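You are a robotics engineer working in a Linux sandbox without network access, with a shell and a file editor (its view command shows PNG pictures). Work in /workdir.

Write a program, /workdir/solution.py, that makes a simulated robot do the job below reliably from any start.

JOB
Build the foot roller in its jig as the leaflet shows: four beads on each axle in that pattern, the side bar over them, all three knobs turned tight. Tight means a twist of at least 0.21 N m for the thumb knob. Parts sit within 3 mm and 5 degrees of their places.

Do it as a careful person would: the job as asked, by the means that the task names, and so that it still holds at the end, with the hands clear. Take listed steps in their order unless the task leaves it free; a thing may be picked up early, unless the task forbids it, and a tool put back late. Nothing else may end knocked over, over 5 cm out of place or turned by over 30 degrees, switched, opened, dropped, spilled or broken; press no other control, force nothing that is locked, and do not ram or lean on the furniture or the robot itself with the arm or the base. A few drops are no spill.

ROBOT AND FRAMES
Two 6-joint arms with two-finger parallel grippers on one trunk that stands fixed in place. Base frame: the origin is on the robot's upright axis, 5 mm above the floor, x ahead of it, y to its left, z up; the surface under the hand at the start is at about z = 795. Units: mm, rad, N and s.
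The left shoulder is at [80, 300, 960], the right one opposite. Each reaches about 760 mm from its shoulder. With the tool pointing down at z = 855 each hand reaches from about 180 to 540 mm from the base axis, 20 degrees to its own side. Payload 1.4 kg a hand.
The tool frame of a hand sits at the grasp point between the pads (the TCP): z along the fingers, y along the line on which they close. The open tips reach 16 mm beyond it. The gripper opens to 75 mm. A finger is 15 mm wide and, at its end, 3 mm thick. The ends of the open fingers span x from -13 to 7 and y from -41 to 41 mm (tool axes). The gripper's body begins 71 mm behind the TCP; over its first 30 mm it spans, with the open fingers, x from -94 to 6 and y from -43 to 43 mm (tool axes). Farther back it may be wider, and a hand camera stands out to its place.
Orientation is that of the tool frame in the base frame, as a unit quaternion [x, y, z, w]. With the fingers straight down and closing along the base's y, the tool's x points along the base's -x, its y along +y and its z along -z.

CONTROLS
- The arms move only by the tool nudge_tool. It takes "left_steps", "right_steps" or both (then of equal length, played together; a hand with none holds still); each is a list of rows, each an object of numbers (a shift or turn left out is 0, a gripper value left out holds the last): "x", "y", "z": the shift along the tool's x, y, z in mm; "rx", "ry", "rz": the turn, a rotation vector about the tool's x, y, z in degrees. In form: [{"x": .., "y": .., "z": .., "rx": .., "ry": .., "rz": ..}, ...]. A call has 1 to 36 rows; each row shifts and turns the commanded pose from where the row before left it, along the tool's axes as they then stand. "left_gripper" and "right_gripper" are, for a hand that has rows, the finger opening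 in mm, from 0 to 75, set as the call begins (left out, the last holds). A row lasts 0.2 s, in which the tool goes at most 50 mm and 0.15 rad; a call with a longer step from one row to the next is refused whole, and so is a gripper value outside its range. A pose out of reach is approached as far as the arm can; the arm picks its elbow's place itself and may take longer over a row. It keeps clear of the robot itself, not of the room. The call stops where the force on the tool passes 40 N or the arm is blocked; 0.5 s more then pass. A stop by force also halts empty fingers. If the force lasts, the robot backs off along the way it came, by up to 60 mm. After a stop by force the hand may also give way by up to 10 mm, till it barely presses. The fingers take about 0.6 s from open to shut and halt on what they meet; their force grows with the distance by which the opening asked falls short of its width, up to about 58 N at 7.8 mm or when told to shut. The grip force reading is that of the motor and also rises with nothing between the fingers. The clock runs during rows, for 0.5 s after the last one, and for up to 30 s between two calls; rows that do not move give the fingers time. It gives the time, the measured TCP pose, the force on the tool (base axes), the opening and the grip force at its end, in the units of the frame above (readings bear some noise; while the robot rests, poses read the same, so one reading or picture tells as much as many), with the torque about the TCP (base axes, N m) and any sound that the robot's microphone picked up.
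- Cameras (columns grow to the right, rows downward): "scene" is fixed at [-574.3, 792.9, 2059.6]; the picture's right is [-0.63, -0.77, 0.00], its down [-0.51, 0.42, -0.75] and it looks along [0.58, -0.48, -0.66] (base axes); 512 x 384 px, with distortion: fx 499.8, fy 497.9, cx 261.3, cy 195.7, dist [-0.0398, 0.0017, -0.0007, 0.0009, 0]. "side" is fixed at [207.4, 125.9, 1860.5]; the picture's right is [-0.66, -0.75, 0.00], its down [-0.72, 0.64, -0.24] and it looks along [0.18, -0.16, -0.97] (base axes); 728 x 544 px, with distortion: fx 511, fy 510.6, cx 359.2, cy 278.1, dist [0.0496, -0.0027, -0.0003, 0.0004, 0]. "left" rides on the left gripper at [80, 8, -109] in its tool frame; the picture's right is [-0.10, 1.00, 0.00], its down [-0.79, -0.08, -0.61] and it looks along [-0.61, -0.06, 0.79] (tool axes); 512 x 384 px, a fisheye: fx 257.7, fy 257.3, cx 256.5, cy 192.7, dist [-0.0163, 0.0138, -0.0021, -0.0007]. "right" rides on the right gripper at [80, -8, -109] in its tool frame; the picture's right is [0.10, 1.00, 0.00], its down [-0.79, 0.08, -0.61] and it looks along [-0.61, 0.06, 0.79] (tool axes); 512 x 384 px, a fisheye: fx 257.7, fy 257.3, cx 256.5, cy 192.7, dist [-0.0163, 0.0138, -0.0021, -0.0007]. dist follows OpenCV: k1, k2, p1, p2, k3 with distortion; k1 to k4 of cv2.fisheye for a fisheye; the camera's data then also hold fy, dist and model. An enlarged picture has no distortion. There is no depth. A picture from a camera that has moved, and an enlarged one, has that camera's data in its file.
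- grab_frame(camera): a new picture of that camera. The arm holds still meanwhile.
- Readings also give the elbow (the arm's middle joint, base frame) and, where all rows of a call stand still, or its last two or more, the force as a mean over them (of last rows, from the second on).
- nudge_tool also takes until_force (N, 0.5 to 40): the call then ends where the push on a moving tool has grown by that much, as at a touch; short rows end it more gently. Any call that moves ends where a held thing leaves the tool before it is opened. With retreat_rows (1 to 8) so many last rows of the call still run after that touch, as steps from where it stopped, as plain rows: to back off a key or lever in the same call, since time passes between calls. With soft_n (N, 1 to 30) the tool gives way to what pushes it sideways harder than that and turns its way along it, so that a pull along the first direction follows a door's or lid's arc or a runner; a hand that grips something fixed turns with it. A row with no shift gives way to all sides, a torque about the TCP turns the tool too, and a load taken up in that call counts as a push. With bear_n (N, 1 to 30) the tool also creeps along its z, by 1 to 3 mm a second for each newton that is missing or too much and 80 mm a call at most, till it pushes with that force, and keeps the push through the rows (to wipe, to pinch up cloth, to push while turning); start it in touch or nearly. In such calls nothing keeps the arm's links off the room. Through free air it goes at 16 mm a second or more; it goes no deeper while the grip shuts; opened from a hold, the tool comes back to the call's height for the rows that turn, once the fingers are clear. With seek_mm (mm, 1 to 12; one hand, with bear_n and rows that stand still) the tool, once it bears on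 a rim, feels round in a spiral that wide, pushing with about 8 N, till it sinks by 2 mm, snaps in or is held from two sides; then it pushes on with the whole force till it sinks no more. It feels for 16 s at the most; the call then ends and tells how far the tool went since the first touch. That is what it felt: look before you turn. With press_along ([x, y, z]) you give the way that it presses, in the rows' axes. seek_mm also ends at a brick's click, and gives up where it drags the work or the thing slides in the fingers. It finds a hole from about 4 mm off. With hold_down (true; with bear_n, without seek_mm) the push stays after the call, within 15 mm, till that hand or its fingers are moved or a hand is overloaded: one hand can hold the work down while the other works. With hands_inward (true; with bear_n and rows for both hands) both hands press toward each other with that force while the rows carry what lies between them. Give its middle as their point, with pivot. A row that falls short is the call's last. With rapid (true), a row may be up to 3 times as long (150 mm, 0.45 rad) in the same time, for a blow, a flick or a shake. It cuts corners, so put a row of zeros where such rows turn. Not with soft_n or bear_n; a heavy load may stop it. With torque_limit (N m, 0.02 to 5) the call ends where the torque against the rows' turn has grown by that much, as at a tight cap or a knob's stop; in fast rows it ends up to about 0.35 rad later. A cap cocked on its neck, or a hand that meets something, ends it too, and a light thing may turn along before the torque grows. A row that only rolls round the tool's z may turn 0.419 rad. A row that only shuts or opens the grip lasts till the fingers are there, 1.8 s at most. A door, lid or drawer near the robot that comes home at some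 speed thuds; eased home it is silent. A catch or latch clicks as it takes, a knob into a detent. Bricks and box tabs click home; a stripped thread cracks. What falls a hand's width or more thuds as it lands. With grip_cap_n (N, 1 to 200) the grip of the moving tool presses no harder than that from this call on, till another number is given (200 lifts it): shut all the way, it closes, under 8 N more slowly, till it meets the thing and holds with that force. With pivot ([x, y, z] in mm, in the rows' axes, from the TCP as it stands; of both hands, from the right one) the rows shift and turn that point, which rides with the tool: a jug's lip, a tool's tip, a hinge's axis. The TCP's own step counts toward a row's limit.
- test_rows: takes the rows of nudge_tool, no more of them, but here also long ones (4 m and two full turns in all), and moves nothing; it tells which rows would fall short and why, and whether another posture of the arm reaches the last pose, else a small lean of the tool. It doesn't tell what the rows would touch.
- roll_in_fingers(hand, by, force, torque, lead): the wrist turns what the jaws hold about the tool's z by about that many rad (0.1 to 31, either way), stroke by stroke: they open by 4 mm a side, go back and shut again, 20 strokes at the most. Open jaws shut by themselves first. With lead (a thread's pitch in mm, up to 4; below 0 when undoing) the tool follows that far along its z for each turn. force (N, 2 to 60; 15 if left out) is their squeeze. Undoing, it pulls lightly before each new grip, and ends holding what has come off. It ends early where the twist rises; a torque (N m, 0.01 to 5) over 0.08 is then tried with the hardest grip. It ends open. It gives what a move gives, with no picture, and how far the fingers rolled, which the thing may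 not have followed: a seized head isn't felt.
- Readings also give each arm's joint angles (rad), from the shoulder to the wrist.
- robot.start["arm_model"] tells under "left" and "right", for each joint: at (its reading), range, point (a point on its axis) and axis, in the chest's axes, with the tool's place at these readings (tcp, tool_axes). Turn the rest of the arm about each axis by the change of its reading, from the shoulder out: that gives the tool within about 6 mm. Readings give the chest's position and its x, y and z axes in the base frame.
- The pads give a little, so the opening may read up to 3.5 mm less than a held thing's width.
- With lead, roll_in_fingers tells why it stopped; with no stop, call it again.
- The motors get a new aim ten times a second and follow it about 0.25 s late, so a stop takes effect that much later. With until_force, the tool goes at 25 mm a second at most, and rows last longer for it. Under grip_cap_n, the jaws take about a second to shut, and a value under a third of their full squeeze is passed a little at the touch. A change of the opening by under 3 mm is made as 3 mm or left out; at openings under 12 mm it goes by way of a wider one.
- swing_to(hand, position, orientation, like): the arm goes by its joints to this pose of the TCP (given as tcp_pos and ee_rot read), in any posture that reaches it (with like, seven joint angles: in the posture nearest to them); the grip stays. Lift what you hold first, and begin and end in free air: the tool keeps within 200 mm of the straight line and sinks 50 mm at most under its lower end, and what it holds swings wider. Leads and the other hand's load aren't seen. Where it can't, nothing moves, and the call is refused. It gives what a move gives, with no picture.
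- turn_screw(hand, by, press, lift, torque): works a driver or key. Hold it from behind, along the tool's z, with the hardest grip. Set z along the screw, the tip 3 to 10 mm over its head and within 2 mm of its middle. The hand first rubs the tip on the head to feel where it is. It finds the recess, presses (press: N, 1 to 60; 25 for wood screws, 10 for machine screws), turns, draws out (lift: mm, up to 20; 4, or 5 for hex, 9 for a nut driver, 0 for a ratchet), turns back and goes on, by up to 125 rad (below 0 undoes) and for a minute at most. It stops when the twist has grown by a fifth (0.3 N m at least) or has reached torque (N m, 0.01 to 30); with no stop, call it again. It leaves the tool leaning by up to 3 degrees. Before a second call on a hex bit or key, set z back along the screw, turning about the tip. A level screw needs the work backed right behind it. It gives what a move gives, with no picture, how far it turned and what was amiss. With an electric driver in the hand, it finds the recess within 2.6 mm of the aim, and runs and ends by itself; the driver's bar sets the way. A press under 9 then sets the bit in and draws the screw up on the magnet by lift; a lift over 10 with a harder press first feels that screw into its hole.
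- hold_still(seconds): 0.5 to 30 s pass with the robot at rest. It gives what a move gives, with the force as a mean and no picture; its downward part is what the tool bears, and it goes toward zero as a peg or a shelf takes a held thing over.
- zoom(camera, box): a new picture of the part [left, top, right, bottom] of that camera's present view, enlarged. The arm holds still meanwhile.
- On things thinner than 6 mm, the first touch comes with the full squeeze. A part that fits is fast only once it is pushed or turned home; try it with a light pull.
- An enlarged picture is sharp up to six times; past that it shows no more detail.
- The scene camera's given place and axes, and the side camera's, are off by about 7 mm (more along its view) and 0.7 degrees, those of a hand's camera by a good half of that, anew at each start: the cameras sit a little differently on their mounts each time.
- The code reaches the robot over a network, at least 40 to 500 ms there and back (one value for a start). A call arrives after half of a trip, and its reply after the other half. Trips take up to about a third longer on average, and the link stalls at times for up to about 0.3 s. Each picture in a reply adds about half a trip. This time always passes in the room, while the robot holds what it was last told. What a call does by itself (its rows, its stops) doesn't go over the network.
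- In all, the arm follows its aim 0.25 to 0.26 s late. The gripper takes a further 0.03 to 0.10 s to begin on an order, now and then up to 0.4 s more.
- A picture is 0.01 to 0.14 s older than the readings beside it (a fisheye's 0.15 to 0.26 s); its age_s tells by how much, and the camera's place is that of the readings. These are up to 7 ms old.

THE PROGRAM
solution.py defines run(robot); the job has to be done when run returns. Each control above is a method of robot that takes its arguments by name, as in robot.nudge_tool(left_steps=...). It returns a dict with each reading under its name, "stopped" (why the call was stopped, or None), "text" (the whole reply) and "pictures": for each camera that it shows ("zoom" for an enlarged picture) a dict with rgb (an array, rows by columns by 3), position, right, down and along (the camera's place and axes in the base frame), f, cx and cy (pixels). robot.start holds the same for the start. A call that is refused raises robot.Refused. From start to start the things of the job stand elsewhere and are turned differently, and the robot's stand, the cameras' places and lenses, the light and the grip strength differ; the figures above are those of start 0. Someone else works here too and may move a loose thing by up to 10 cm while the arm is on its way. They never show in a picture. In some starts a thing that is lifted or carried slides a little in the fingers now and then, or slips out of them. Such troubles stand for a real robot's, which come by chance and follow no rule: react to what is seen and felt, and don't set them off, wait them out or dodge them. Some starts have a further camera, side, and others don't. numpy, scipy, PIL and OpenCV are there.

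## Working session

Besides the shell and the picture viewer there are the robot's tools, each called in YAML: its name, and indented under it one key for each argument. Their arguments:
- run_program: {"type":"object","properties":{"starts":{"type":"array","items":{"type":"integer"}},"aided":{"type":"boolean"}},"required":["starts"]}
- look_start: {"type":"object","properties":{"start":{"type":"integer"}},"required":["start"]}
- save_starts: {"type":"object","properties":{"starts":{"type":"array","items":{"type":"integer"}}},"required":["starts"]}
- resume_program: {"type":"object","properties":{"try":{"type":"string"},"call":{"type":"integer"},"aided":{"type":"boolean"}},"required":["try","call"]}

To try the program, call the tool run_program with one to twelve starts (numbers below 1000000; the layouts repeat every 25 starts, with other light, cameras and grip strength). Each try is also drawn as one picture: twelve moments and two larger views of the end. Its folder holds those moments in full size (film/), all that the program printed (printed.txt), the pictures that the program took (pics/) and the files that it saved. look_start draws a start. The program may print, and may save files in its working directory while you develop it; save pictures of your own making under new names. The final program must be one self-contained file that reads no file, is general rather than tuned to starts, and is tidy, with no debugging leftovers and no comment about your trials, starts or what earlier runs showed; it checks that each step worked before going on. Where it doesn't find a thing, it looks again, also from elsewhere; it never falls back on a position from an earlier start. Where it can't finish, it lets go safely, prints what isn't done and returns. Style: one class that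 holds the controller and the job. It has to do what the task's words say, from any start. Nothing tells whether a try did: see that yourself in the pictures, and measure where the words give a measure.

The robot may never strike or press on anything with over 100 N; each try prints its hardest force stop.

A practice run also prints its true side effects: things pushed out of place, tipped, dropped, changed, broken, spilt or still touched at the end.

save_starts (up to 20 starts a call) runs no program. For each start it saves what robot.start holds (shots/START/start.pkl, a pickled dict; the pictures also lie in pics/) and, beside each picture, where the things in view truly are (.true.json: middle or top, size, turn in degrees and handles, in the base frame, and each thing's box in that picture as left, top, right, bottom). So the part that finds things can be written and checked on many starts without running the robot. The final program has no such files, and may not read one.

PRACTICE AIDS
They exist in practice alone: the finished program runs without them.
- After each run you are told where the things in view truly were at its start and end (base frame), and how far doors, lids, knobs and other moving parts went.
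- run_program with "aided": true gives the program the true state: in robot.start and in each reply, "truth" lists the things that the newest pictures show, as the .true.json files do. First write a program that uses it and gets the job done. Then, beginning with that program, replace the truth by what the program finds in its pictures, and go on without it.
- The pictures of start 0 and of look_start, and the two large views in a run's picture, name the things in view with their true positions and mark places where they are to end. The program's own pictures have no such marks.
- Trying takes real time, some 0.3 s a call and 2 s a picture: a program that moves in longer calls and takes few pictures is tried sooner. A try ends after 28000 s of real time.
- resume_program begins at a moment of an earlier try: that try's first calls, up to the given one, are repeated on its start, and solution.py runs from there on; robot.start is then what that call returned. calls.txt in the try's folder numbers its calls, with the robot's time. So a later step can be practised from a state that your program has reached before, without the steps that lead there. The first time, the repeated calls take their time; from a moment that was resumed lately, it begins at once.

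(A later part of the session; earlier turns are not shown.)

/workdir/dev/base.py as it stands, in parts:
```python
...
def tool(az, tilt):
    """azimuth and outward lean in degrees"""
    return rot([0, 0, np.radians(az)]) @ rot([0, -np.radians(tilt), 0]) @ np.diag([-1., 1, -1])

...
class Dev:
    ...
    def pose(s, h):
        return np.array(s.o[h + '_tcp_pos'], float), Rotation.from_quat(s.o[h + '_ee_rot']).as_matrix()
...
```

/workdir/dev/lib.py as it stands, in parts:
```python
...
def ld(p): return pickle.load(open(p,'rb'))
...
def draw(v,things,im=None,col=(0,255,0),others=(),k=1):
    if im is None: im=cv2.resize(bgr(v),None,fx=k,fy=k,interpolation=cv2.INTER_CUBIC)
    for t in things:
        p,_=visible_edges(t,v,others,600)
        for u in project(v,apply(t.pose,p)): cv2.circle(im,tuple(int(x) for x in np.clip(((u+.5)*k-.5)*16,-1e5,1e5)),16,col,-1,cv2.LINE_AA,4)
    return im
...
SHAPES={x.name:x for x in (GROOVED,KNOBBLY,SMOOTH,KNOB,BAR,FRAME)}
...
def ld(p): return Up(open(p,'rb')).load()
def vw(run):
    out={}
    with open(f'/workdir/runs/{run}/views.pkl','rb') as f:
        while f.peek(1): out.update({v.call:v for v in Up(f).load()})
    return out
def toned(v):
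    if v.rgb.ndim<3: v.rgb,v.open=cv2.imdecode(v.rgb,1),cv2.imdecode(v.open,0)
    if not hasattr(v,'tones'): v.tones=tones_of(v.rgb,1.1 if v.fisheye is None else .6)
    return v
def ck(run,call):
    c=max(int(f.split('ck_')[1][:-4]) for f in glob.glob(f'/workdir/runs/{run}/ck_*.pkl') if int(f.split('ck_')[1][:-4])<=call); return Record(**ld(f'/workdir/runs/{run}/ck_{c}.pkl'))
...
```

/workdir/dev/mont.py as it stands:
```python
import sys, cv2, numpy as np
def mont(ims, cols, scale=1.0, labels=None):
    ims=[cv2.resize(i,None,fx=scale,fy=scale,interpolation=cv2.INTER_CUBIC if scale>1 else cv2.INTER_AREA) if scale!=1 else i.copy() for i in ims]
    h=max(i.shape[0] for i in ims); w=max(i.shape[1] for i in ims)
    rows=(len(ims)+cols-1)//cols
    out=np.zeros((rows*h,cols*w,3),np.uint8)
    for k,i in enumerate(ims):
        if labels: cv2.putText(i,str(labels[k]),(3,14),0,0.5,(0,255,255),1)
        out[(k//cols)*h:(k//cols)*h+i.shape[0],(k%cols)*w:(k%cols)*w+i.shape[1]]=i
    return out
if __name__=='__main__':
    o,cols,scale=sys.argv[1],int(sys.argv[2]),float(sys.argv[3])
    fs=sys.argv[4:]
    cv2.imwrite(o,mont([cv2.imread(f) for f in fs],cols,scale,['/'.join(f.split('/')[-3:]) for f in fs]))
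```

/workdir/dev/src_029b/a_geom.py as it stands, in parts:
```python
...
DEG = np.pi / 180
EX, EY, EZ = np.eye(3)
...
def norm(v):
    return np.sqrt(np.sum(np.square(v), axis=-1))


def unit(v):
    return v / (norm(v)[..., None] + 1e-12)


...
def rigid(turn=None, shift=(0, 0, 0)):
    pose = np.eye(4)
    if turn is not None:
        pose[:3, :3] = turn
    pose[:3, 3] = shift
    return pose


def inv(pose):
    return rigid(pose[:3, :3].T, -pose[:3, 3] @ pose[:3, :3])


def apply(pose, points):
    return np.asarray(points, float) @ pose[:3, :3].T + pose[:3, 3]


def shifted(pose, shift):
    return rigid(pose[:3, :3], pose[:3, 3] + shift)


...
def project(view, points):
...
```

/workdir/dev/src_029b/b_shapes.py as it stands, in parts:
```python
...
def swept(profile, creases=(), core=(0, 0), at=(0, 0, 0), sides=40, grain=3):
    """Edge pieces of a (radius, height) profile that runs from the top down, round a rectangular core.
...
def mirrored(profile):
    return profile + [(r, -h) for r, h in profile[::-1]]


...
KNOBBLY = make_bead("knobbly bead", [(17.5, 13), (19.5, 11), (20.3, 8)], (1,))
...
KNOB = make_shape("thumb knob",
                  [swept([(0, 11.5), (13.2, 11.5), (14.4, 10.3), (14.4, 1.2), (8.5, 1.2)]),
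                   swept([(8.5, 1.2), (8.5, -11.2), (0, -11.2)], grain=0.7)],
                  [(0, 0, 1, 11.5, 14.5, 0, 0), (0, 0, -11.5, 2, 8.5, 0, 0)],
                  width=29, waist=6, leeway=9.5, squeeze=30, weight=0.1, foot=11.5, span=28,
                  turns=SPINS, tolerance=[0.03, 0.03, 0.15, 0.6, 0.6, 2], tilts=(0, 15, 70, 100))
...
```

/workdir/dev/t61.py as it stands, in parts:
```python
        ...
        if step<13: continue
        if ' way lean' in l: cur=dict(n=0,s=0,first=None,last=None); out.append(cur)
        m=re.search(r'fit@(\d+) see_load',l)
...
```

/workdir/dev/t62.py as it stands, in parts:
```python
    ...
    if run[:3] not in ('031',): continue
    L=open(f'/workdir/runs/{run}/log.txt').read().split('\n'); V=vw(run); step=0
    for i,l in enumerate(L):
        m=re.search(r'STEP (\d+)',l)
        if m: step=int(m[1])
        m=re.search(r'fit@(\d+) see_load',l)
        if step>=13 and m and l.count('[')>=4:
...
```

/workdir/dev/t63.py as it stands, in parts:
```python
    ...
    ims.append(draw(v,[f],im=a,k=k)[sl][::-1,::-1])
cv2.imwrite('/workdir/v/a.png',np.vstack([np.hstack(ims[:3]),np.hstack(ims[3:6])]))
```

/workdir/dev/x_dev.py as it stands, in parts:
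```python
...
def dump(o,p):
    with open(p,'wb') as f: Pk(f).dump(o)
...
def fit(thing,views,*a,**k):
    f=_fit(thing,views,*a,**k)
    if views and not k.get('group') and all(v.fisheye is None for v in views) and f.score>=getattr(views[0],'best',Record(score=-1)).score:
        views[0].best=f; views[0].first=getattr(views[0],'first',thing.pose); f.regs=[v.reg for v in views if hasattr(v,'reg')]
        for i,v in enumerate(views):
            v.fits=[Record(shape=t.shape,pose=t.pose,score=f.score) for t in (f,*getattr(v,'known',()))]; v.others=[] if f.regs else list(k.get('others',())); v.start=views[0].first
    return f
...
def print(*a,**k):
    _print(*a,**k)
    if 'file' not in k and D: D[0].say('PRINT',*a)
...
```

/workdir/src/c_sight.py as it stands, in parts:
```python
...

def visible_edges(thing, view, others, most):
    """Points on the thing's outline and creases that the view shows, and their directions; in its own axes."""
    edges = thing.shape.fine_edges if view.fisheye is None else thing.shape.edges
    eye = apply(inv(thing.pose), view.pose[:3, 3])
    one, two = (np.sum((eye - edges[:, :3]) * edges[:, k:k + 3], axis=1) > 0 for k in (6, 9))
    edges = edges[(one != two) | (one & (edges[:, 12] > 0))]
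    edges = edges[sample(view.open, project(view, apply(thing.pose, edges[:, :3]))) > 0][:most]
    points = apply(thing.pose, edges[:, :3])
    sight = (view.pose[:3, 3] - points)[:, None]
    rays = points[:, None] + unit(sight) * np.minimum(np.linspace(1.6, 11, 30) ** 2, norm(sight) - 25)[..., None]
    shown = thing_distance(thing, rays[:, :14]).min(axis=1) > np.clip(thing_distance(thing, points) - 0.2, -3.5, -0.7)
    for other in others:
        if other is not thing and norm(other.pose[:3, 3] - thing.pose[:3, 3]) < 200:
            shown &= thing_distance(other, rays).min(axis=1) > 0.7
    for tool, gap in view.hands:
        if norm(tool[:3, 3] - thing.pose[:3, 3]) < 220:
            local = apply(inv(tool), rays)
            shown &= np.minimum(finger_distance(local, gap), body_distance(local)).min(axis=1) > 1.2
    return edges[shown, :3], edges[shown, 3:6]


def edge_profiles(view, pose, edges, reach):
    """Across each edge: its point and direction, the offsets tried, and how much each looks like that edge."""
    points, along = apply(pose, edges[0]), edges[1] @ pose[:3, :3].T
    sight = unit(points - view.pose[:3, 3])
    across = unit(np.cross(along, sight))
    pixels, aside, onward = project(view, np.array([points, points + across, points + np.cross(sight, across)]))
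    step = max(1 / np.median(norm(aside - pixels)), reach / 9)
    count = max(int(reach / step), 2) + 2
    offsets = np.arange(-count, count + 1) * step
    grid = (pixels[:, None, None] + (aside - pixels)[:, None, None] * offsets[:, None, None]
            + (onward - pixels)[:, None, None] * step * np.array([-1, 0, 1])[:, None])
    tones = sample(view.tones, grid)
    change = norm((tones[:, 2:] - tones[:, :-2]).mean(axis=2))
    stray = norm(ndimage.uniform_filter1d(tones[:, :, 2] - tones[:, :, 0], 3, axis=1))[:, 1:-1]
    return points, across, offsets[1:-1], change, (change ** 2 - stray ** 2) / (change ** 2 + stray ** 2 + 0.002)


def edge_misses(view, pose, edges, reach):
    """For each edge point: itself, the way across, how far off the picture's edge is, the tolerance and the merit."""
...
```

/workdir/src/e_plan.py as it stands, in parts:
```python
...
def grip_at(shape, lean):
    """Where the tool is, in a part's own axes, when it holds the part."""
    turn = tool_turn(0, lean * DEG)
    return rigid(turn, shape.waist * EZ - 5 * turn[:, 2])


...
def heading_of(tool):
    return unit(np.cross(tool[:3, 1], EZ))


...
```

```bash
cd /workdir/dev; export OMP_NUM_THREADS=1; cat > t65.py <<'E'
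from lib import *
P=ld('knobpairs.pkl')
def shape(x):
    rn,zb,cb,rh,zt,ct,zh=x
    e=np.random.default_rng(0).permutation(np.vstack([swept([(0,zt),(rh-ct,zt),(rh,zt-ct),(rh,zh),(rn,zh)],grain=1.5),swept([(rn,zh),(rn,-zb+cb),(rn-cb,-zb),(0,-zb)],grain=.7)]))
    return Record(**vars(KNOB)|dict(edges=e,fine_edges=e,blocks=np.array([(0, 0, 1, 11.5, 14.5, 0, 0), (0, 0, -11.5, 2, rn, 0, 0)],float)))
NEW=shape([8.86,11.5,.5,14.5,11.5,.8,1.5])
def cur(shape,pose,tool,views,built):
    terms = dict(views=views, spread=[0.03, 0.1, 0.03, 3, 2, 3], axes=tool[:3, :3], others=built)
    fits = [fit(Record(shape=shape, pose=pose), reaches=(5, 4, 3, 2, 1.5, 1, 0.7), **terms)]
    fits += [fit(Record(shape=shape, pose=shifted(pose, 2.5 * way)), reaches=(3, 2, 2, 1.5, 1, 0.7), **terms)
             for way in (0, EZ, -EZ, heading_of(tool), -heading_of(tool), tool[:3, 1], -tool[:3, 1])]
    return max(fits, key=lambda each: each.score - 0.012 * norm((each.pose - pose)[:3, 3]))
def scan(shape,pose,tool,views,built):
    terms = dict(spread=[0.03, 0.1, 0.03, 3, 2, 3], axes=tool[:3, :3], others=built)
    first=cur(shape,pose,tool,views[:1],built)
    sight=unit((first.pose-views[0].pose)[:3,3]); base=shifted(first.pose,sight*(sight@(pose-first.pose)[:3,3]))
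    fits=[fit(Record(shape=shape,pose=shifted(base,d*sight)),views,reaches=(1.5,1,1,.7),**terms) for d in np.arange(-6,6.1,1.5)]
    return max(fits, key=lambda each: each.score - 0.004 * norm((each.pose - pose)[:3, 3]))
if __name__=='__main__':
  for name in sys.argv[1:]:
    S,g=dict(old=(KNOB,cur),new=(NEW,cur),scan=(NEW,scan))[name]; E=[]; R=[]
    for p in P:
        vs=[toned(Record(**vars(v))) for v in p.views]; f=vs[0].fits[0]; i=int(np.argmin([norm((v.pose-f.pose)[:3,3]) for v in vs])); tool=vs[i].hands[i][0]
        start=vs[0].start; vs=[vs[i],vs[1-i]]; sight=unit((f.pose-vs[0].pose)[:3,3])
        r=[g(S,shifted(start,d*sight),tool,vs,p.built) for d in (-2.5,0,2.5)]
        R.append((p.run,p.call,p.on,[round(float(norm((x.pose-vs[0].pose)[:3,3])),1) for x in r],[round(x.score,2) for x in r],apply(inv(p.frame.pose),r[1].pose[:3,3]).round(1)))
    pickle.dump(R,open(f't65_{name}.pkl','wb'))
    sp=np.array([np.ptp(r[3]) for r in R]); print(name,'inconsistent >0.7:',(sp>.7).sum(),'>2:',(sp>2).sum(),len(R))
E
(time python3 t65.py old new) 2>&1 | grep -v "^$\|user\|sys" & python3 t65.py scan; wait
cat > t66.py <<'E'
from lib import *
P=ld('knobpairs.pkl')
for n in sys.argv[1:]:
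    R=pickle.load(open(f't65_{n}.pkl','rb')); G={}
    for p,r in zip(P,R): G.setdefault((p.run,p.step),[]).append(r)
    dev=np.concatenate([np.array([r[3] for r in g]).ravel()-np.median([r[3] for r in g]) for g in G.values()])
    print(n,'depth dev from median of the hold: >0.7 %.2f >1.5 %.3f >3 %.3f'%tuple((abs(dev)>t).mean() for t in (.7,1.5,3)),'score',np.percentile([r[4][1] for r in R],[0,10,50]))
for k,g in G.items():
    d=np.array([r[3] for r in g])
    if np.ptp(d)>1.5: print(k,[(r[1],r[3]) for r in g if abs(np.array(r[3])-np.median(d)).max()>1],np.median(d))
E
python3 t66.py old new scan
```

```text
scan inconsistent >0.7: 9 >2: 7 171
old inconsistent >0.7: 73 >2: 65 171
new inconsistent >0.7: 40 >2: 36 171
real	3m54.283s
old depth dev from median of the hold: >0.7 0.38 >1.5 0.242 >3 0.160 score [0.33 0.37 0.43]
new depth dev from median of the hold: >0.7 0.18 >1.5 0.096 >3 0.055 score [0.32 0.48 0.55]
scan depth dev from median of the hold: >0.7 0.13 >1.5 0.027 >3 0.008 score [0.42 0.49 0.55]
('031_start50', 13) [(543, [133.7, 136.1, 136.1])] 135.35000000000002
('031_start51', 13) [(619, [141.6, 141.6, 141.6])] 140.2
('031_start53', 13) [(545, [141.9, 141.7, 141.8])] 140.3
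('031_start54', 14) [(666, [137.2, 137.2, 137.2])] 138.45
('031_start55', 14) [(890, [139.6, 143.5, 143.5]), (893, [141.3, 142.4, 142.8])] 143.8
('031_start55', 15) [(1084, [141.2, 141.2, 141.2])] 142.3
('031_start66', 15) [(1181, [148.0, 148.0, 148.0])] 149.64999999999998
('031_start69', 14) [(666, [140.4, 143.4, 143.4]), (675, [140.3, 143.6, 143.6]), (697, [136.1, 143.0, 143.0]), (700, [141.3, 143.5, 143.5]), (720, [141.3, 143.0, 143.0]), (726, [139.4, 141.0, 143.1])] 143.4
```

```bash
cd /workdir/dev; export OMP_NUM_THREADS=1; cat > t67.py <<'E'
from lib import *
p=ld('knobpairs.pkl')[0]; v=toned(p.views[0]); v.open[:]=1
for lean in (15,35,50):
    tool=grip_at(KNOB,lean); own=unit(-(tool@rigid(shift=(80,8,-109)))[:3,3]); print('lean',lean,'own',own,'head',heading_of(tool))
    for el in (8,20,35):
        s=''
        for ang in range(30,171,10):
            d=np.array([np.cos(ang*DEG)*np.cos(el*DEG),np.sin(ang*DEG)*np.cos(el*DEG),-np.sin(el*DEG)]); r=unit(np.cross(d,EZ))
            v.pose=rigid(np.c_[r,np.cross(d,r),d],-350*d); v.hands=[(tool,29)]; v.centre=np.array([256,256.])
            P,a=visible_edges(Record(shape=KNOB,pose=np.eye(4)),v,(),300); ac=unit(np.cross(a,d)); s+=' %d:%2.0f'%(ang,np.sum((ac@own)**2))
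        print(' el',el,s)
E
python3 t67.py
cat > t68.py <<'E'
from lib import *
import re
class Pk(pickle.Pickler):
    def persistent_id(s,o): return o.name if isinstance(o,Record) and hasattr(o,'skin') else None
out=[]
for run in sorted(os.listdir('/workdir/runs')):
    if run[:3] not in ('031',): continue
    L=open(f'/workdir/runs/{run}/log.txt').read().split('\n'); V=vw(run); step=0; hold=0
    for i,l in enumerate(L):
        m=re.search(r'STEP (\d+)',l)
        if m: step=int(m[1])
        hold+=' way lean' in l
        m=re.search(r'fit@(\d+) see_load',l)
        if step<13 and m and l.count('[')>=4:
            c=int(m[1]); K=ck(run,c)
            out.append(Record(run=run,call=c,step=step,hold=hold,views=[V[c],V[c+1]],frame=K.frame,built=K.built,on='sink' in L[i-1]))
with open('beadpairs.pkl','wb') as f: Pk(f).dump(out)
print(len(out),sum(o.on for o in out))
G={}
for p in out:
    f=p.views[0].fits[0]; G.setdefault((f.shape.name,p.run,p.hold),[]).append(min(norm((v.pose-f.pose)[:3,3]) for v in p.views))
for n in SHAPES:
    d=[np.array(g)-np.median(g) for k,g in G.items() if k[0]==n]
    if d: d=np.concatenate(d); print(n,len(d),'>0.7 %.2f >1.5 %.3f >3 %.3f'%tuple((abs(d)>t).mean() for t in (.7,1.5,3)))
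R={}
for p in out[::2]:
    f=p.views[0].fits[0]; vs=sorted([toned(Record(**vars(v))) for v in p.views],key=lambda v:norm((v.pose-f.pose)[:3,3]))
    for i,v in enumerate(vs):
        e=visible_edges(f,v,p.built,300)
        if len(e[0])<5: continue
        pts,ac,mi,w,me=edge_misses(v,f.pose,e,.7); o=np.sign(np.sum(ac*(pts-f.pose[:3,3]),axis=1)); z=(pts-f.pose[:3,3])[:,2]; r=norm(e[0][:,:2]); side=abs(ac@unit(np.cross(v.pose[:3,2],EZ)))>.8; big=r>10
        for n,m in dict(top=(z>5)&~side&big,side=side&big,foot=(z<-5)&~side&big).items(): R.setdefault((f.shape.name,i,n),[]).extend((mi*o)[m&(me>.4)])
for k in sorted(R): print(k,round(float(np.median(R[k])),2),len(R[k]),end='; ')
E
python3 t68.py
```

```text
lean 15 own [ 0.74 -0.06 -0.67] head [1. 0. 0.]
 el 8  30:23 40:23 50:25 60:28 70:30 80:31 90:34 100:33 110:28 120:27 130:26 140:27 150:26 160:27 170:28
 el 20  30:15 40:15 50:17 60:19 70:23 80:23 90:23 100:23 110:26 120:25 130:25 140:26 150:28 160:30 170:32
 el 35  30: 8 40: 9 50:10 60:12 70:13 80:12 90: 8 100: 3 110:16 120:21 130:22 140:23 150:25 160:29 170:34
lean 35 own [ 0.92 -0.06 -0.38] head [1. 0. 0.]
 el 8  30:15 40:19 50:23 60:23 70:27 80:30 90:37 100:33 110:31 120:23 130:21 140:19 150:16 160:14 170:12
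 el 20  30:12 40:16 50:18 60:19 70:20 80:19 90:29 100:29 110:27 120:24 130:22 140:21 150:20 160:20 170:19
 el 35  30:10 40:12 50:13 60:13 70:12 80: 9 90: 8 100:11 110:23 120:23 130:23 140:23 150:23 160:25 170:27
lean 50 own [ 0.99 -0.06 -0.13] head [1. 0. 0.]
 el 8  30:13 40:19 50:24 60:27 70:26 80:25 90:36 100:36 110:31 120:24 130:17 140:12 150:10 160: 6 170: 4
 el 20  30:13 40:18 50:21 60:22 70:21 80:19 90:27 100:28 110:28 120:22 130:18 140:15 150:13 160:11 170: 9
 el 35  30:12 40:10 50: 7 60: 8 70: 6 80:10 90:13 100:13 110:22 120:21 130:20 140:18 150:18 160:18 170:17
646 301
grooved bead 295 >0.7 0.11 >1.5 0.014 >3 0.000
knobbly bead 201 >0.7 0.18 >1.5 0.075 >3 0.025
smooth bead 98 >0.7 0.03 >1.5 0.000 >3 0.000
side bar 52 >0.7 0.06 >1.5 0.019 >3 0.000
('grooved bead', 0, 'foot') -0.0 2880; ('grooved bead', 0, 'side') 0.04 1228; ('grooved bead', 0, 'top') 0.01 5368; ('grooved bead', 1, 'foot') -0.02 3472; ('grooved bead', 1, 'side') -0.04 1253; ('grooved bead', 1, 'top') 0.05 1313; ('knobbly bead', 0, 'foot') -0.08 1610; ('knobbly bead', 0, 'side') -0.03 765; ('knobbly bead', 0, 'top') -0.03 1742; ('knobbly bead', 1, 'foot') -0.13 1422; ('knobbly bead', 1, 'side') 0.04 1271; ('knobbly bead', 1, 'top') -0.13 337; ('side bar', 0, 'foot') -0.09 360; ('side bar', 0, 'side') 0.02 909; ('side bar', 0, 'top') 0.02 1712; ('side bar', 1, 'foot') -0.06 1091; ('side bar', 1, 'side') 0.55 199; ('side bar', 1, 'top') -0.02 2255; ('smooth bead', 0, 'foot') 0.01 895; ('smooth bead', 0, 'side') 0.1 297; ('smooth bead', 0, 'top') -0.0 1014; ('smooth bead', 1, 'foot') -0.01 1021; ('smooth bead', 1, 'side') -0.0 770; ('smooth bead', 1, 'top') 0.04 217; 
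```

```bash
cd /workdir/dev; export OMP_NUM_THREADS=1; cat > t69.py <<'E'
from t65 import *
def scan2(shape,pose,tool,views,built,pen=.006):
    terms = dict(spread=[0.03, 0.1, 0.03, 3, 2, 3], axes=tool[:3, :3], others=built)
    first=cur(shape,pose,tool,views,built)
    sight=unit((first.pose-views[0].pose)[:3,3])
    fits=[fit(Record(shape=shape,pose=shifted(first.pose,d*sight)),views,reaches=(1.5,1,1,.7),**terms) for d in np.arange(-6,6.1,1.5)]
    return first,fits
which=sys.argv[1]
if which=='knob': S=NEW
else: S=KNOBBLY; P=[p for p in ld('beadpairs.pkl') if p.views[0].fits[0].shape is S]
G={}
for p in P:
    vs=[toned(Record(**vars(v))) for v in p.views]; f=vs[0].fits[0]; i=int(np.argmin([norm((v.pose-f.pose)[:3,3]) for v in vs])); tool=vs[i].hands[i][0]
    start=vs[0].start; vs=[vs[i],vs[1-i]]
    first,fits=scan2(S,start,tool,vs,p.built); D=lambda x:norm((x.pose-vs[0].pose)[:3,3])
    G.setdefault((p.run,p.step,getattr(p,'hold',0)),[]).append([p.call,D(f),D(first)]+[D(max(fits,key=lambda e:e.score-pen*norm((e.pose-start)[:3,3]))) for pen in (0,.003,.006,.012)])
dev=np.vstack([np.array(g)[:,1:]-np.median(np.array(g)[:,3:]) for g in G.values()])
for t in (.7,1.5,3): print(which,t,(abs(dev)>t).sum(axis=0),len(dev))
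for k,g in G.items():
    g=np.array(g); m=np.median(g[:,3:])
    for r in g:
        if abs(r[4]-m)>1.5: print(k,r[0],(r[1:]-m).round(1))
E
python3 t69.py knob > o1 & python3 t69.py bead > o2; wait; cat o1 o2
```

```text
knob 0.7 [67 27 19 19 19 19] 171
knob 1.5 [47  9  2  2  2  2] 171
knob 3 [45  5  0  0  0  0] 171
('031_start53', 13, 0) 545.0 [1.3 1.5 1.5 1.5 1.5 1.5]
('031_start66', 15, 0) 1181.0 [-1.8 -1.7 -1.7 -1.7 -1.7 -1.7]
bead 0.7 [77 81 57 52 53 55] 201
bead 1.5 [50 49 27 23 25 25] 201
bead 3 [15 15 13 12 12  9] 201
('031_start50', 5, 6) 259.0 [0.3 5.5 8.9 8.9 8.9 8.9]
('031_start52', 5, 6) 260.0 [-0.6 -0.9 -1.6 -1.6 -1.6 -1.6]
('031_start52', 7, 8) 319.0 [-2. -2. -2. -2. -2. -2.]
('031_start54', 7, 8) 319.0 [-1.9 -1.9 -2.1 -2.1 -2.1 -2.1]
('031_start55', 4, 5) 229.0 [5.7 5.7 5.6 5.6 5.6 5.6]
('031_start55', 5, 6) 274.0 [-0.1 -0.3 -2.7 -2.7 -0.3 -0.3]
('031_start58', 8, 9) 380.0 [-0.   0.   1.8  1.8  1.8 -0. ]
('031_start62', 4, 5) 225.0 [-5.3  1.3  5.3  5.3  5.3  5.3]
('031_start62', 4, 5) 234.0 [ 1.6  1.3  5.5  5.5  5.5 -1.3]
('031_start62', 5, 6) 268.0 [ 3.9 -1.1 -3.2 -3.2 -3.2 -1.1]
('031_start62', 7, 8) 330.0 [-1.8 -1.7  1.6  1.6  1.6  1.6]
('031_start62', 7, 8) 334.0 [-1.9 -1.9 -1.8 -1.8 -1.8 -1.8]
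('031_start66', 4, 5) 221.0 [-0.1  2.1  1.6  1.6  1.6  1.6]
('031_start66', 5, 6) 260.0 [ 0.5 -0.9 -3.1 -3.1  0.6 -0.9]
('031_start66', 8, 9) 358.0 [-1.4 -1.4  2.   2.   2.   2. ]
('031_start69', 5, 6) 259.0 [6.5 6.4 6.2 6.2 6.2 6.2]
('031_start69', 5, 6) 264.0 [-0.6  6.6  6.7  6.7  6.7  6.7]
('031_start69', 8, 9) 372.0 [-2.  -2.1 -2.  -2.  -2.  -2. ]
('031_start73', 4, 5) 218.0 [3.7 3.7 3.8 3.8 3.8 3.8]
('031_start73', 4, 5) 222.0 [-0.   0.1 -3.7 -3.7 -3.7 -0.2]
('031_start73', 4, 5) 225.0 [-1.6 -1.5  5.5 -5.4 -1.6  0.2]
('031_start73', 4, 5) 237.0 [1.  4.6 4.8 4.8 4.8 4.8]
('031_start73', 8, 9) 368.0 [-1.6 -1.6 -1.6 -1.6 -1.6 -1.6]
```

```bash
cd /workdir/dev; export OMP_NUM_THREADS=1; cat > t70.py <<'E'
from t65 import *
W={tuple(a.replace('s','_start').split(':')) for a in sys.argv[1:]}
ims=[]
for p in ld('beadpairs.pkl'):
    if (p.run,str(p.call)) not in W: continue
    vs=[toned(Record(**vars(v))) for v in p.views]; f=vs[0].fits[0]; i=int(np.argmin([norm((v.pose-f.pose)[:3,3]) for v in vs])); tool=vs[i].hands[i][0]
    start=vs[0].start; vs=[vs[i],vs[1-i]]; S=f.shape
    terms = dict(spread=[0.03, 0.1, 0.03, 3, 2, 3], axes=tool[:3, :3], others=p.built)
    first=cur(S,start,tool,vs,p.built); sight=unit((first.pose-vs[0].pose)[:3,3])
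    fits=[fit(Record(shape=S,pose=shifted(first.pose,d*sight)),vs,reaches=(1.5,1,1,.7),**terms) for d in np.arange(-6,6.1,1.5)]
    print(p.run,p.call,' '.join('%.1f:%.2f'%(sight@(x.pose-start)[:3,3],x.score) for x in fits)); b=max(fits,key=lambda e:e.score)
    ims.append(np.vstack([draw(v,[b],others=p.built,k=.78)[::-1,::-1] for v in vs]))
cv2.imwrite('/workdir/v/a.png',np.hstack(ims))
E
python3 t70.py 031s50:259 031s62:225 031s69:264 031s73:225
```

```text
031_start50 259 -7.9:0.33 -7.9:0.41 -5.8:0.41 -5.2:0.41 -2.3:0.39 -1.4:0.40 0.8:0.41 2.4:0.38 2.7:0.34
031_start62 225 -4.7:0.29 -2.3:0.32 -0.8:0.31 1.2:0.36 1.4:0.35 3.7:0.37 4.9:0.40 5.3:0.41 5.4:0.42
031_start69 264 -5.8:0.30 -4.4:0.28 -3.1:0.31 -0.3:0.37 0.1:0.39 0.4:0.41 2.5:0.32 3.6:0.28 6.3:0.35
031_start73 225 -7.2:0.36 -5.2:0.38 -3.6:0.34 -2.2:0.36 -1.5:0.36 -0.2:0.34 0.4:0.36 1.5:0.35 5.7:0.38
```

View /workdir/v/a.png

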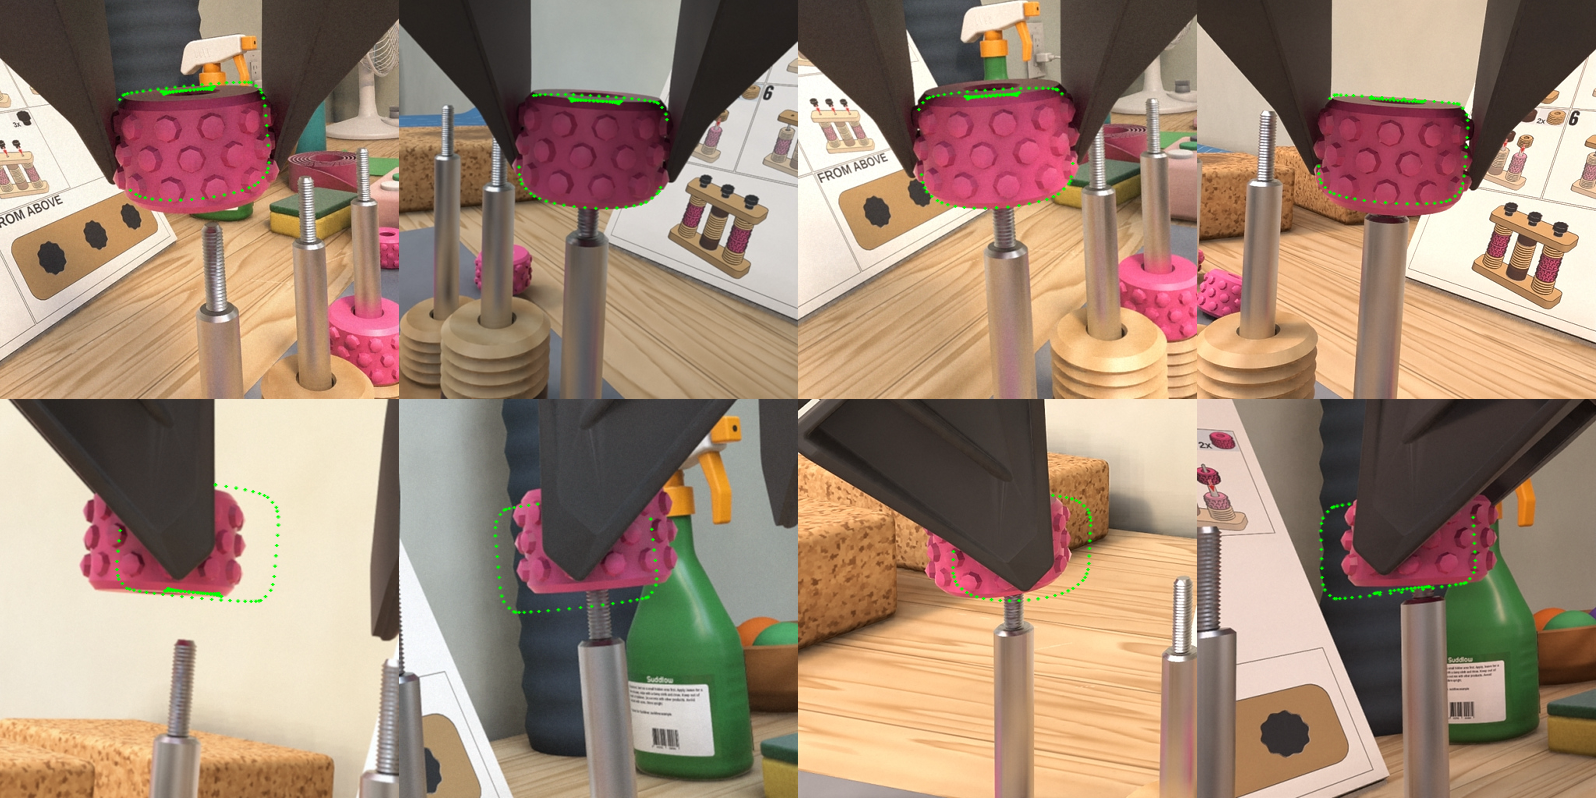

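```bash
cd /workdir/dev; export OMP_NUM_THREADS=1; cat > t71.py <<'E'
import lib
from t65 import *
CELL=float(sys.argv[1]); SIDES=int(sys.argv[2]); GRAIN=float(sys.argv[3])
src=open('/workdir/src/c_sight.py').read(); a=src.index('def visible_edges'); b=src.index('def edge_profiles')
code=src[a:b].replace("    return edges[shown, :3], edges[shown, 3:6]","""    edges = edges[shown]
    if view.fisheye is None and CELL:
        cells = (project(view, points[shown]) * norm(eye) / view.focal[0] // CELL) @ [1, 1e4]
        edges = edges[np.unique(cells, return_index=True)[1]]
    return edges[:, :3], edges[:, 3:6]""")
lib.CELL=CELL; exec(code,vars(lib))
def fine(shoulder,creases):
    profile = mirrored([(6.6, 9), (6.6, 12.2), (7.4, 13)] + shoulder)
    creases = [i for crease in creases for i in (crease, len(profile) - 1 - crease)]
    e=swept(profile,creases,sides=SIDES,grain=GRAIN); r=np.random.default_rng(0); e=r.permutation(e)
    return e[r.random(len(e))<norm(e[:,:2])/18] if SIDES>40 else e
PROF=dict(a=[(17.5, 13), (19.5, 11), (20.3, 8)],b=[(17.3,13),(18.6,11.6),(19.2,10),(20.3,8)])
S=Record(**vars(KNOBBLY)); S.fine_edges=fine(PROF[sys.argv[4]],(1,) if len(sys.argv)<6 else (1,3))
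P=[p for p in ld('beadpairs.pkl') if p.views[0].fits[0].shape is KNOBBLY]
G={}; ON=[]; SC=[]
for p in P:
    vs=[toned(Record(**vars(v))) for v in p.views]; f=vs[0].fits[0]; i=int(np.argmin([norm((v.pose-f.pose)[:3,3]) for v in vs])); tool=vs[i].hands[i][0]
    start=vs[0].start; vs=[vs[i],vs[1-i]]; D=lambda x:norm((x.pose-vs[0].pose)[:3,3])
    terms = dict(spread=[0.03, 0.1, 0.03, 3, 2, 3], axes=tool[:3, :3], others=p.built)
    first=cur(S,start,tool,vs,p.built); sight=unit((first.pose-vs[0].pose)[:3,3])
    fits=[fit(Record(shape=S,pose=shifted(first.pose,d*sight)),vs,reaches=(1.5,1,1,.7),**terms) for d in np.arange(-6,6.1,1.5)]
    C=[f,first]+[max(fits,key=lambda e:e.score-pen*norm((e.pose-start)[:3,3])) for pen in (0,.006,.012)]
    G.setdefault((p.run,p.step,p.hold),[]).append([p.call]+[D(c) for c in C]); SC.append(C[-1].score)
    x=np.array([apply(inv(p.frame.pose),c.pose[:3,3]) for c in C])
    if p.on and x[0,2]<113: ON.append(np.hypot(abs(x[:,0])-60,x[:,1]))
dev=np.vstack([np.array(g)[:,1:]-np.median(np.array(g)[:,1:]) for g in G.values()])
print(sys.argv[1:],*[(t,(abs(dev)>t).sum(axis=0).tolist()) for t in (.7,1.5,3)],'on',len(ON),np.mean(ON,axis=0),np.max(ON,axis=0),'score',np.percentile(SC,[0,10,50]))
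pickle.dump(G,open('t71_%s.pkl'%'_'.join(sys.argv[1:]),'wb'))
E
(python3 t71.py 1.5 80 1.5 a; python3 t71.py 0 80 1.5 a) > o1 2>&1 & (python3 t71.py 1.5 80 1.5 b;  python3 t71.py 2 40 3 a) > o2 2>&1; wait; cat o1 o2
```

```text
['1.5', '80', '1.5', 'a'] (0.7, [51, 50, 58, 49, 47]) (1.5, [28, 26, 31, 24, 23]) (3, [11, 7, 9, 5, 5]) on 40 [0.84 0.61 1.11 0.9  0.88] [4.42 3.02 6.52 3.4  3.4 ] score [0.32 0.4  0.47]
['0', '80', '1.5', 'a'] (0.7, [58, 55, 68, 64, 62]) (1.5, [31, 28, 31, 28, 27]) (3, [10, 8, 7, 6, 7]) on 40 [0.84 0.65 1.12 1.06 1.06] [4.42 3.   4.66 4.66 4.61] score [0.32 0.39 0.46]
['1.5', '80', '1.5', 'b'] (0.7, [42, 39, 46, 44, 45]) (1.5, [23, 18, 19, 18, 17]) (3, [7, 3, 2, 2, 2]) on 40 [0.84 0.55 0.69 0.69 0.69] [4.42 1.11 2.53 2.53 2.53] score [0.31 0.41 0.5 ]
['2', '40', '3', 'a'] (0.7, [46, 50, 58, 54, 52]) (1.5, [30, 26, 33, 27, 23]) (3, [10, 7, 5, 5, 3]) on 40 [0.84 0.65 1.03 1.03 0.82] [4.42 2.98 4.49 4.49 3.13] score [0.29 0.38 0.45]
```

```bash
cd /workdir/dev; export OMP_NUM_THREADS=1; cat > t72.py <<'E'
from t65 import *
P=[p for p in ld('beadpairs.pkl') if p.views[0].fits[0].shape is KNOBBLY and p.on and apply(inv(p.frame.pose),p.views[0].fits[0].pose[:3,3])[2]<113]
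ims=[]
for p in P[1::9][:5]:
    vs=[toned(Record(**vars(v))) for v in p.views]; f=vs[0].fits[0]; vs.sort(key=lambda v:norm((v.pose-f.pose)[:3,3])); col=[]
    for v in vs:
        k=6*norm((v.pose-f.pose)[:3,3])/v.focal[0]; u=(project(v,f.pose[:3,3])*k).astype(int); sl=np.s_[u[1]-120:u[1]+120,u[0]-155:u[0]+155]
        col.append(draw(v,[f],k=k)[sl][::-1,::-1]); t=cv2.resize(v.tones[...,1],None,fx=k,fy=k)[sl][::-1,::-1]; col.append(np.repeat(np.clip(t*120+20,0,255).astype(np.uint8)[...,None],3,2))
    ims.append(np.vstack(col))
cv2.imwrite('/workdir/v/a.png',np.hstack(ims))
E
python3 t72.py
```

```text
(no output)
```

View /workdir/v/a.png

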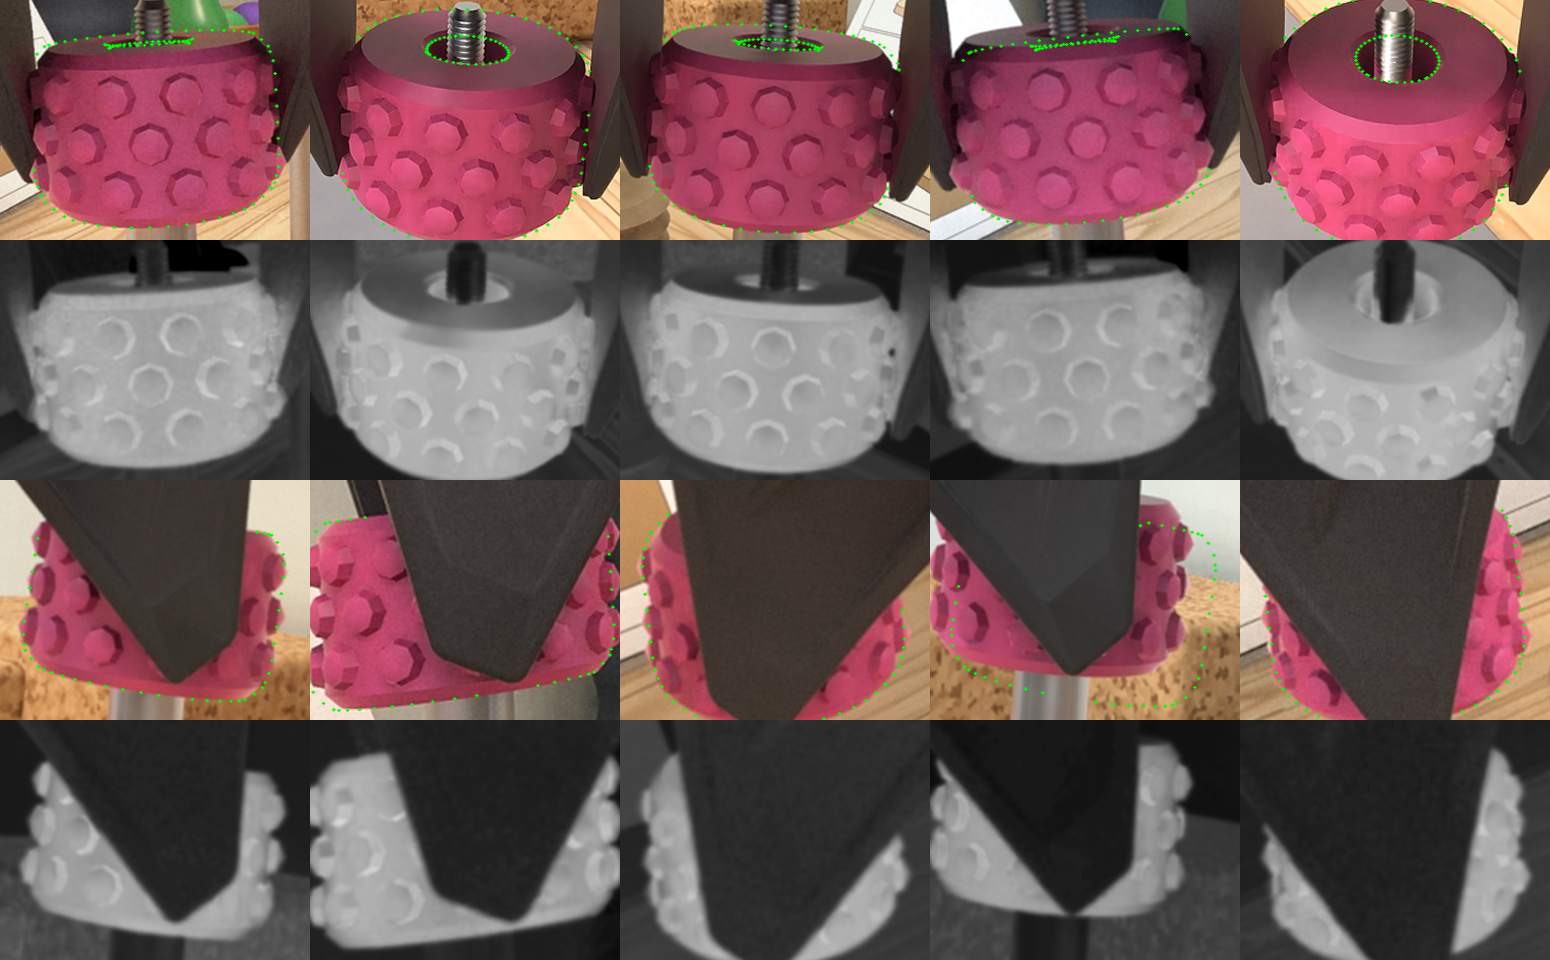

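```bash
cd /workdir/dev; export OMP_NUM_THREADS=1; python3 - <<'E'
s=open('t71.py').read()
s=s.replace("PROF=dict(","PROF=dict(c=[(17.5,13),(19,11.5),(19,9.5),(20.1,8)],")
s=s.replace("(1,) if len(sys.argv)<6 else (1,3))","eval(sys.argv[5])); TINT=np.float32(eval(sys.argv[6]))")
s=s.replace("    start=vs[0].start;","    for v in vs: v.tones=v.tones*TINT\n    start=vs[0].start;")
s=s.replace("D=lambda x:norm((x.pose-vs[0].pose)[:3,3])","D=lambda x:norm((x.pose-vs[0].raw)[:3,3])+0*norm((x.pose-vs[0].pose)[:3,3])")
s=s.replace("G={};","G={}; X=[];").replace("    if p.on and","    X.append([c.pose for c in C])\n    if p.on and").replace("pickle.dump(G,","pickle.dump(np.array(X),")
open('t71.py','w').write(s)
E
(python3 t71.py 1.5 80 1.5 c 1,3 1,1,1; python3 t71.py 0 40 3 c 1,3 1,1,1;  python3 t71.py 0 40 3 c 1,3 .15,.5,.3) > o1 2>&1 & (python3 t71.py 1.5 80 1.5 c 1,3 .15,.5,.3;  python3 t71.py 0 80 1.5 c 1,3 1,1,1;  python3 t71.py 0 80 1.5 c 1,3 .15,.5,.3) > o2 2>&1; wait; cat o1 o2
```

```text
['1.5', '80', '1.5', 'c', '1,3', '1,1,1'] (0.7, [46, 41, 57, 48, 45]) (1.5, [23, 15, 25, 19, 15]) (3, [9, 4, 2, 2, 2]) on 40 [0.84 0.63 0.89 0.89 0.85] [4.42 2.75 3.1  3.1  3.1 ] score [0.32 0.41 0.49]
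['0', '40', '3', 'c', '1,3', '1,1,1'] (0.7, [50, 45, 62, 53, 42]) (1.5, [26, 23, 28, 23, 19]) (3, [9, 7, 6, 5, 6]) on 40 [0.84 0.74 1.12 1.11 1.01] [4.42 2.74 3.55 3.55 3.16] score [0.33 0.4  0.46]
['0', '40', '3', 'c', '1,3', '.15,.5,.3'] (0.7, [58, 53, 58, 51, 44]) (1.5, [26, 27, 27, 23, 19]) (3, [9, 6, 7, 4, 5]) on 40 [0.84 0.64 1.1  1.04 0.96] [4.42 2.18 2.95 2.95 2.95] score [0.29 0.34 0.4 ]
['1.5', '80', '1.5', 'c', '1,3', '.15,.5,.3'] (0.7, [42, 39, 45, 44, 40]) (1.5, [23, 19, 17, 17, 12]) (3, [6, 2, 0, 0, 0]) on 40 [0.84 0.52 0.91 0.88 0.86] [4.42 1.56 3.31 3.31 3.05] score [0.3  0.35 0.43]
['0', '80', '1.5', 'c', '1,3', '1,1,1'] (0.7, [52, 55, 63, 58, 56]) (1.5, [26, 22, 22, 22, 22]) (3, [9, 5, 4, 4, 4]) on 40 [0.84 0.71 1.06 1.04 1.02] [4.42 2.77 3.12 3.12 3.12] score [0.26 0.41 0.47]
['0', '80', '1.5', 'c', '1,3', '.15,.5,.3'] (0.7, [53, 50, 52, 49, 48]) (1.5, [24, 22, 19, 17, 11]) (3, [9, 6, 4, 2, 1]) on 40 [0.84 0.63 1.03 0.98 0.96] [4.42 1.66 3.61 3.61 2.98] score [0.25 0.34 0.41]
```

```bash
cd /workdir/dev; export OMP_NUM_THREADS=1; python3 - <<'E'
s=open('t71.py').read()
s=s.replace("G={}; X","_em=lib.edge_misses; lib.edge_misses=lambda v,p,e,r:_em(v,p,e,max(r,float(sys.argv[7])))\nG={}; X")
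open('t71.py','w').write(s)
E
(python3 t71.py 1.5 80 1.5 c 1,3 1,1,1 2; python3 t71.py 0 40 3 c 1,3 1,1,1 2;  python3 t71.py 1.5 80 1.5 c 1,3 .15,.5,.3 3) > o1 2>&1 & (python3 t71.py 1.5 80 1.5 c 1,3 .15,.5,.3 2;  python3 t71.py 0 80 1.5 c 1,3 1,1,1 2;  python3 t71.py 0 80 1.5 c 1,3 .15,.5,.3 2) > o2 2>&1; wait; cat o1 o2
```

```text
['1.5', '80', '1.5', 'c', '1,3', '1,1,1', '2'] (0.7, [31, 12, 20, 19, 18]) (1.5, [21, 6, 7, 7, 7]) (3, [11, 1, 0, 0, 0]) on 40 [0.84 0.55 0.59 0.59 0.55] [4.42 1.14 2.6  2.6  1.6 ] score [0.49 0.58 0.66]
['0', '40', '3', 'c', '1,3', '1,1,1', '2'] (0.7, [33, 20, 32, 28, 28]) (1.5, [21, 9, 16, 13, 13]) (3, [6, 6, 7, 6, 7]) on 40 [0.84 0.59 0.64 0.64 0.6 ] [4.42 1.54 2.52 2.52 1.34] score [0.47 0.55 0.62]
['1.5', '80', '1.5', 'c', '1,3', '.15,.5,.3', '3'] (0.7, [34, 4, 8, 8, 9]) (1.5, [22, 1, 2, 1, 1]) (3, [11, 0, 0, 0, 0]) on 40 [0.84 0.52 0.57 0.57 0.56] [4.42 1.38 1.15 1.15 1.15] score [0.47 0.62 0.68]
['1.5', '80', '1.5', 'c', '1,3', '.15,.5,.3', '2'] (0.7, [34, 7, 11, 11, 10]) (1.5, [22, 2, 4, 3, 3]) (3, [11, 0, 0, 0, 0]) on 40 [0.84 0.53 0.57 0.57 0.56] [4.42 1.23 1.14 1.14 1.14] score [0.43 0.54 0.61]
['0', '80', '1.5', 'c', '1,3', '1,1,1', '2'] (0.7, [33, 16, 20, 19, 20]) (1.5, [22, 6, 11, 11, 10]) (3, [11, 1, 1, 1, 0]) on 40 [0.84 0.56 0.58 0.58 0.58] [4.42 1.63 1.61 1.61 1.61] score [0.44 0.57 0.64]
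['0', '80', '1.5', 'c', '1,3', '.15,.5,.3', '2'] (0.7, [35, 11, 16, 15, 17]) (1.5, [21, 5, 6, 5, 6]) (3, [11, 1, 2, 2, 2]) on 40 [0.84 0.53 0.59 0.58 0.58] [4.42 1.35 1.48 1.48 1.48] score [0.37 0.51 0.58]
```

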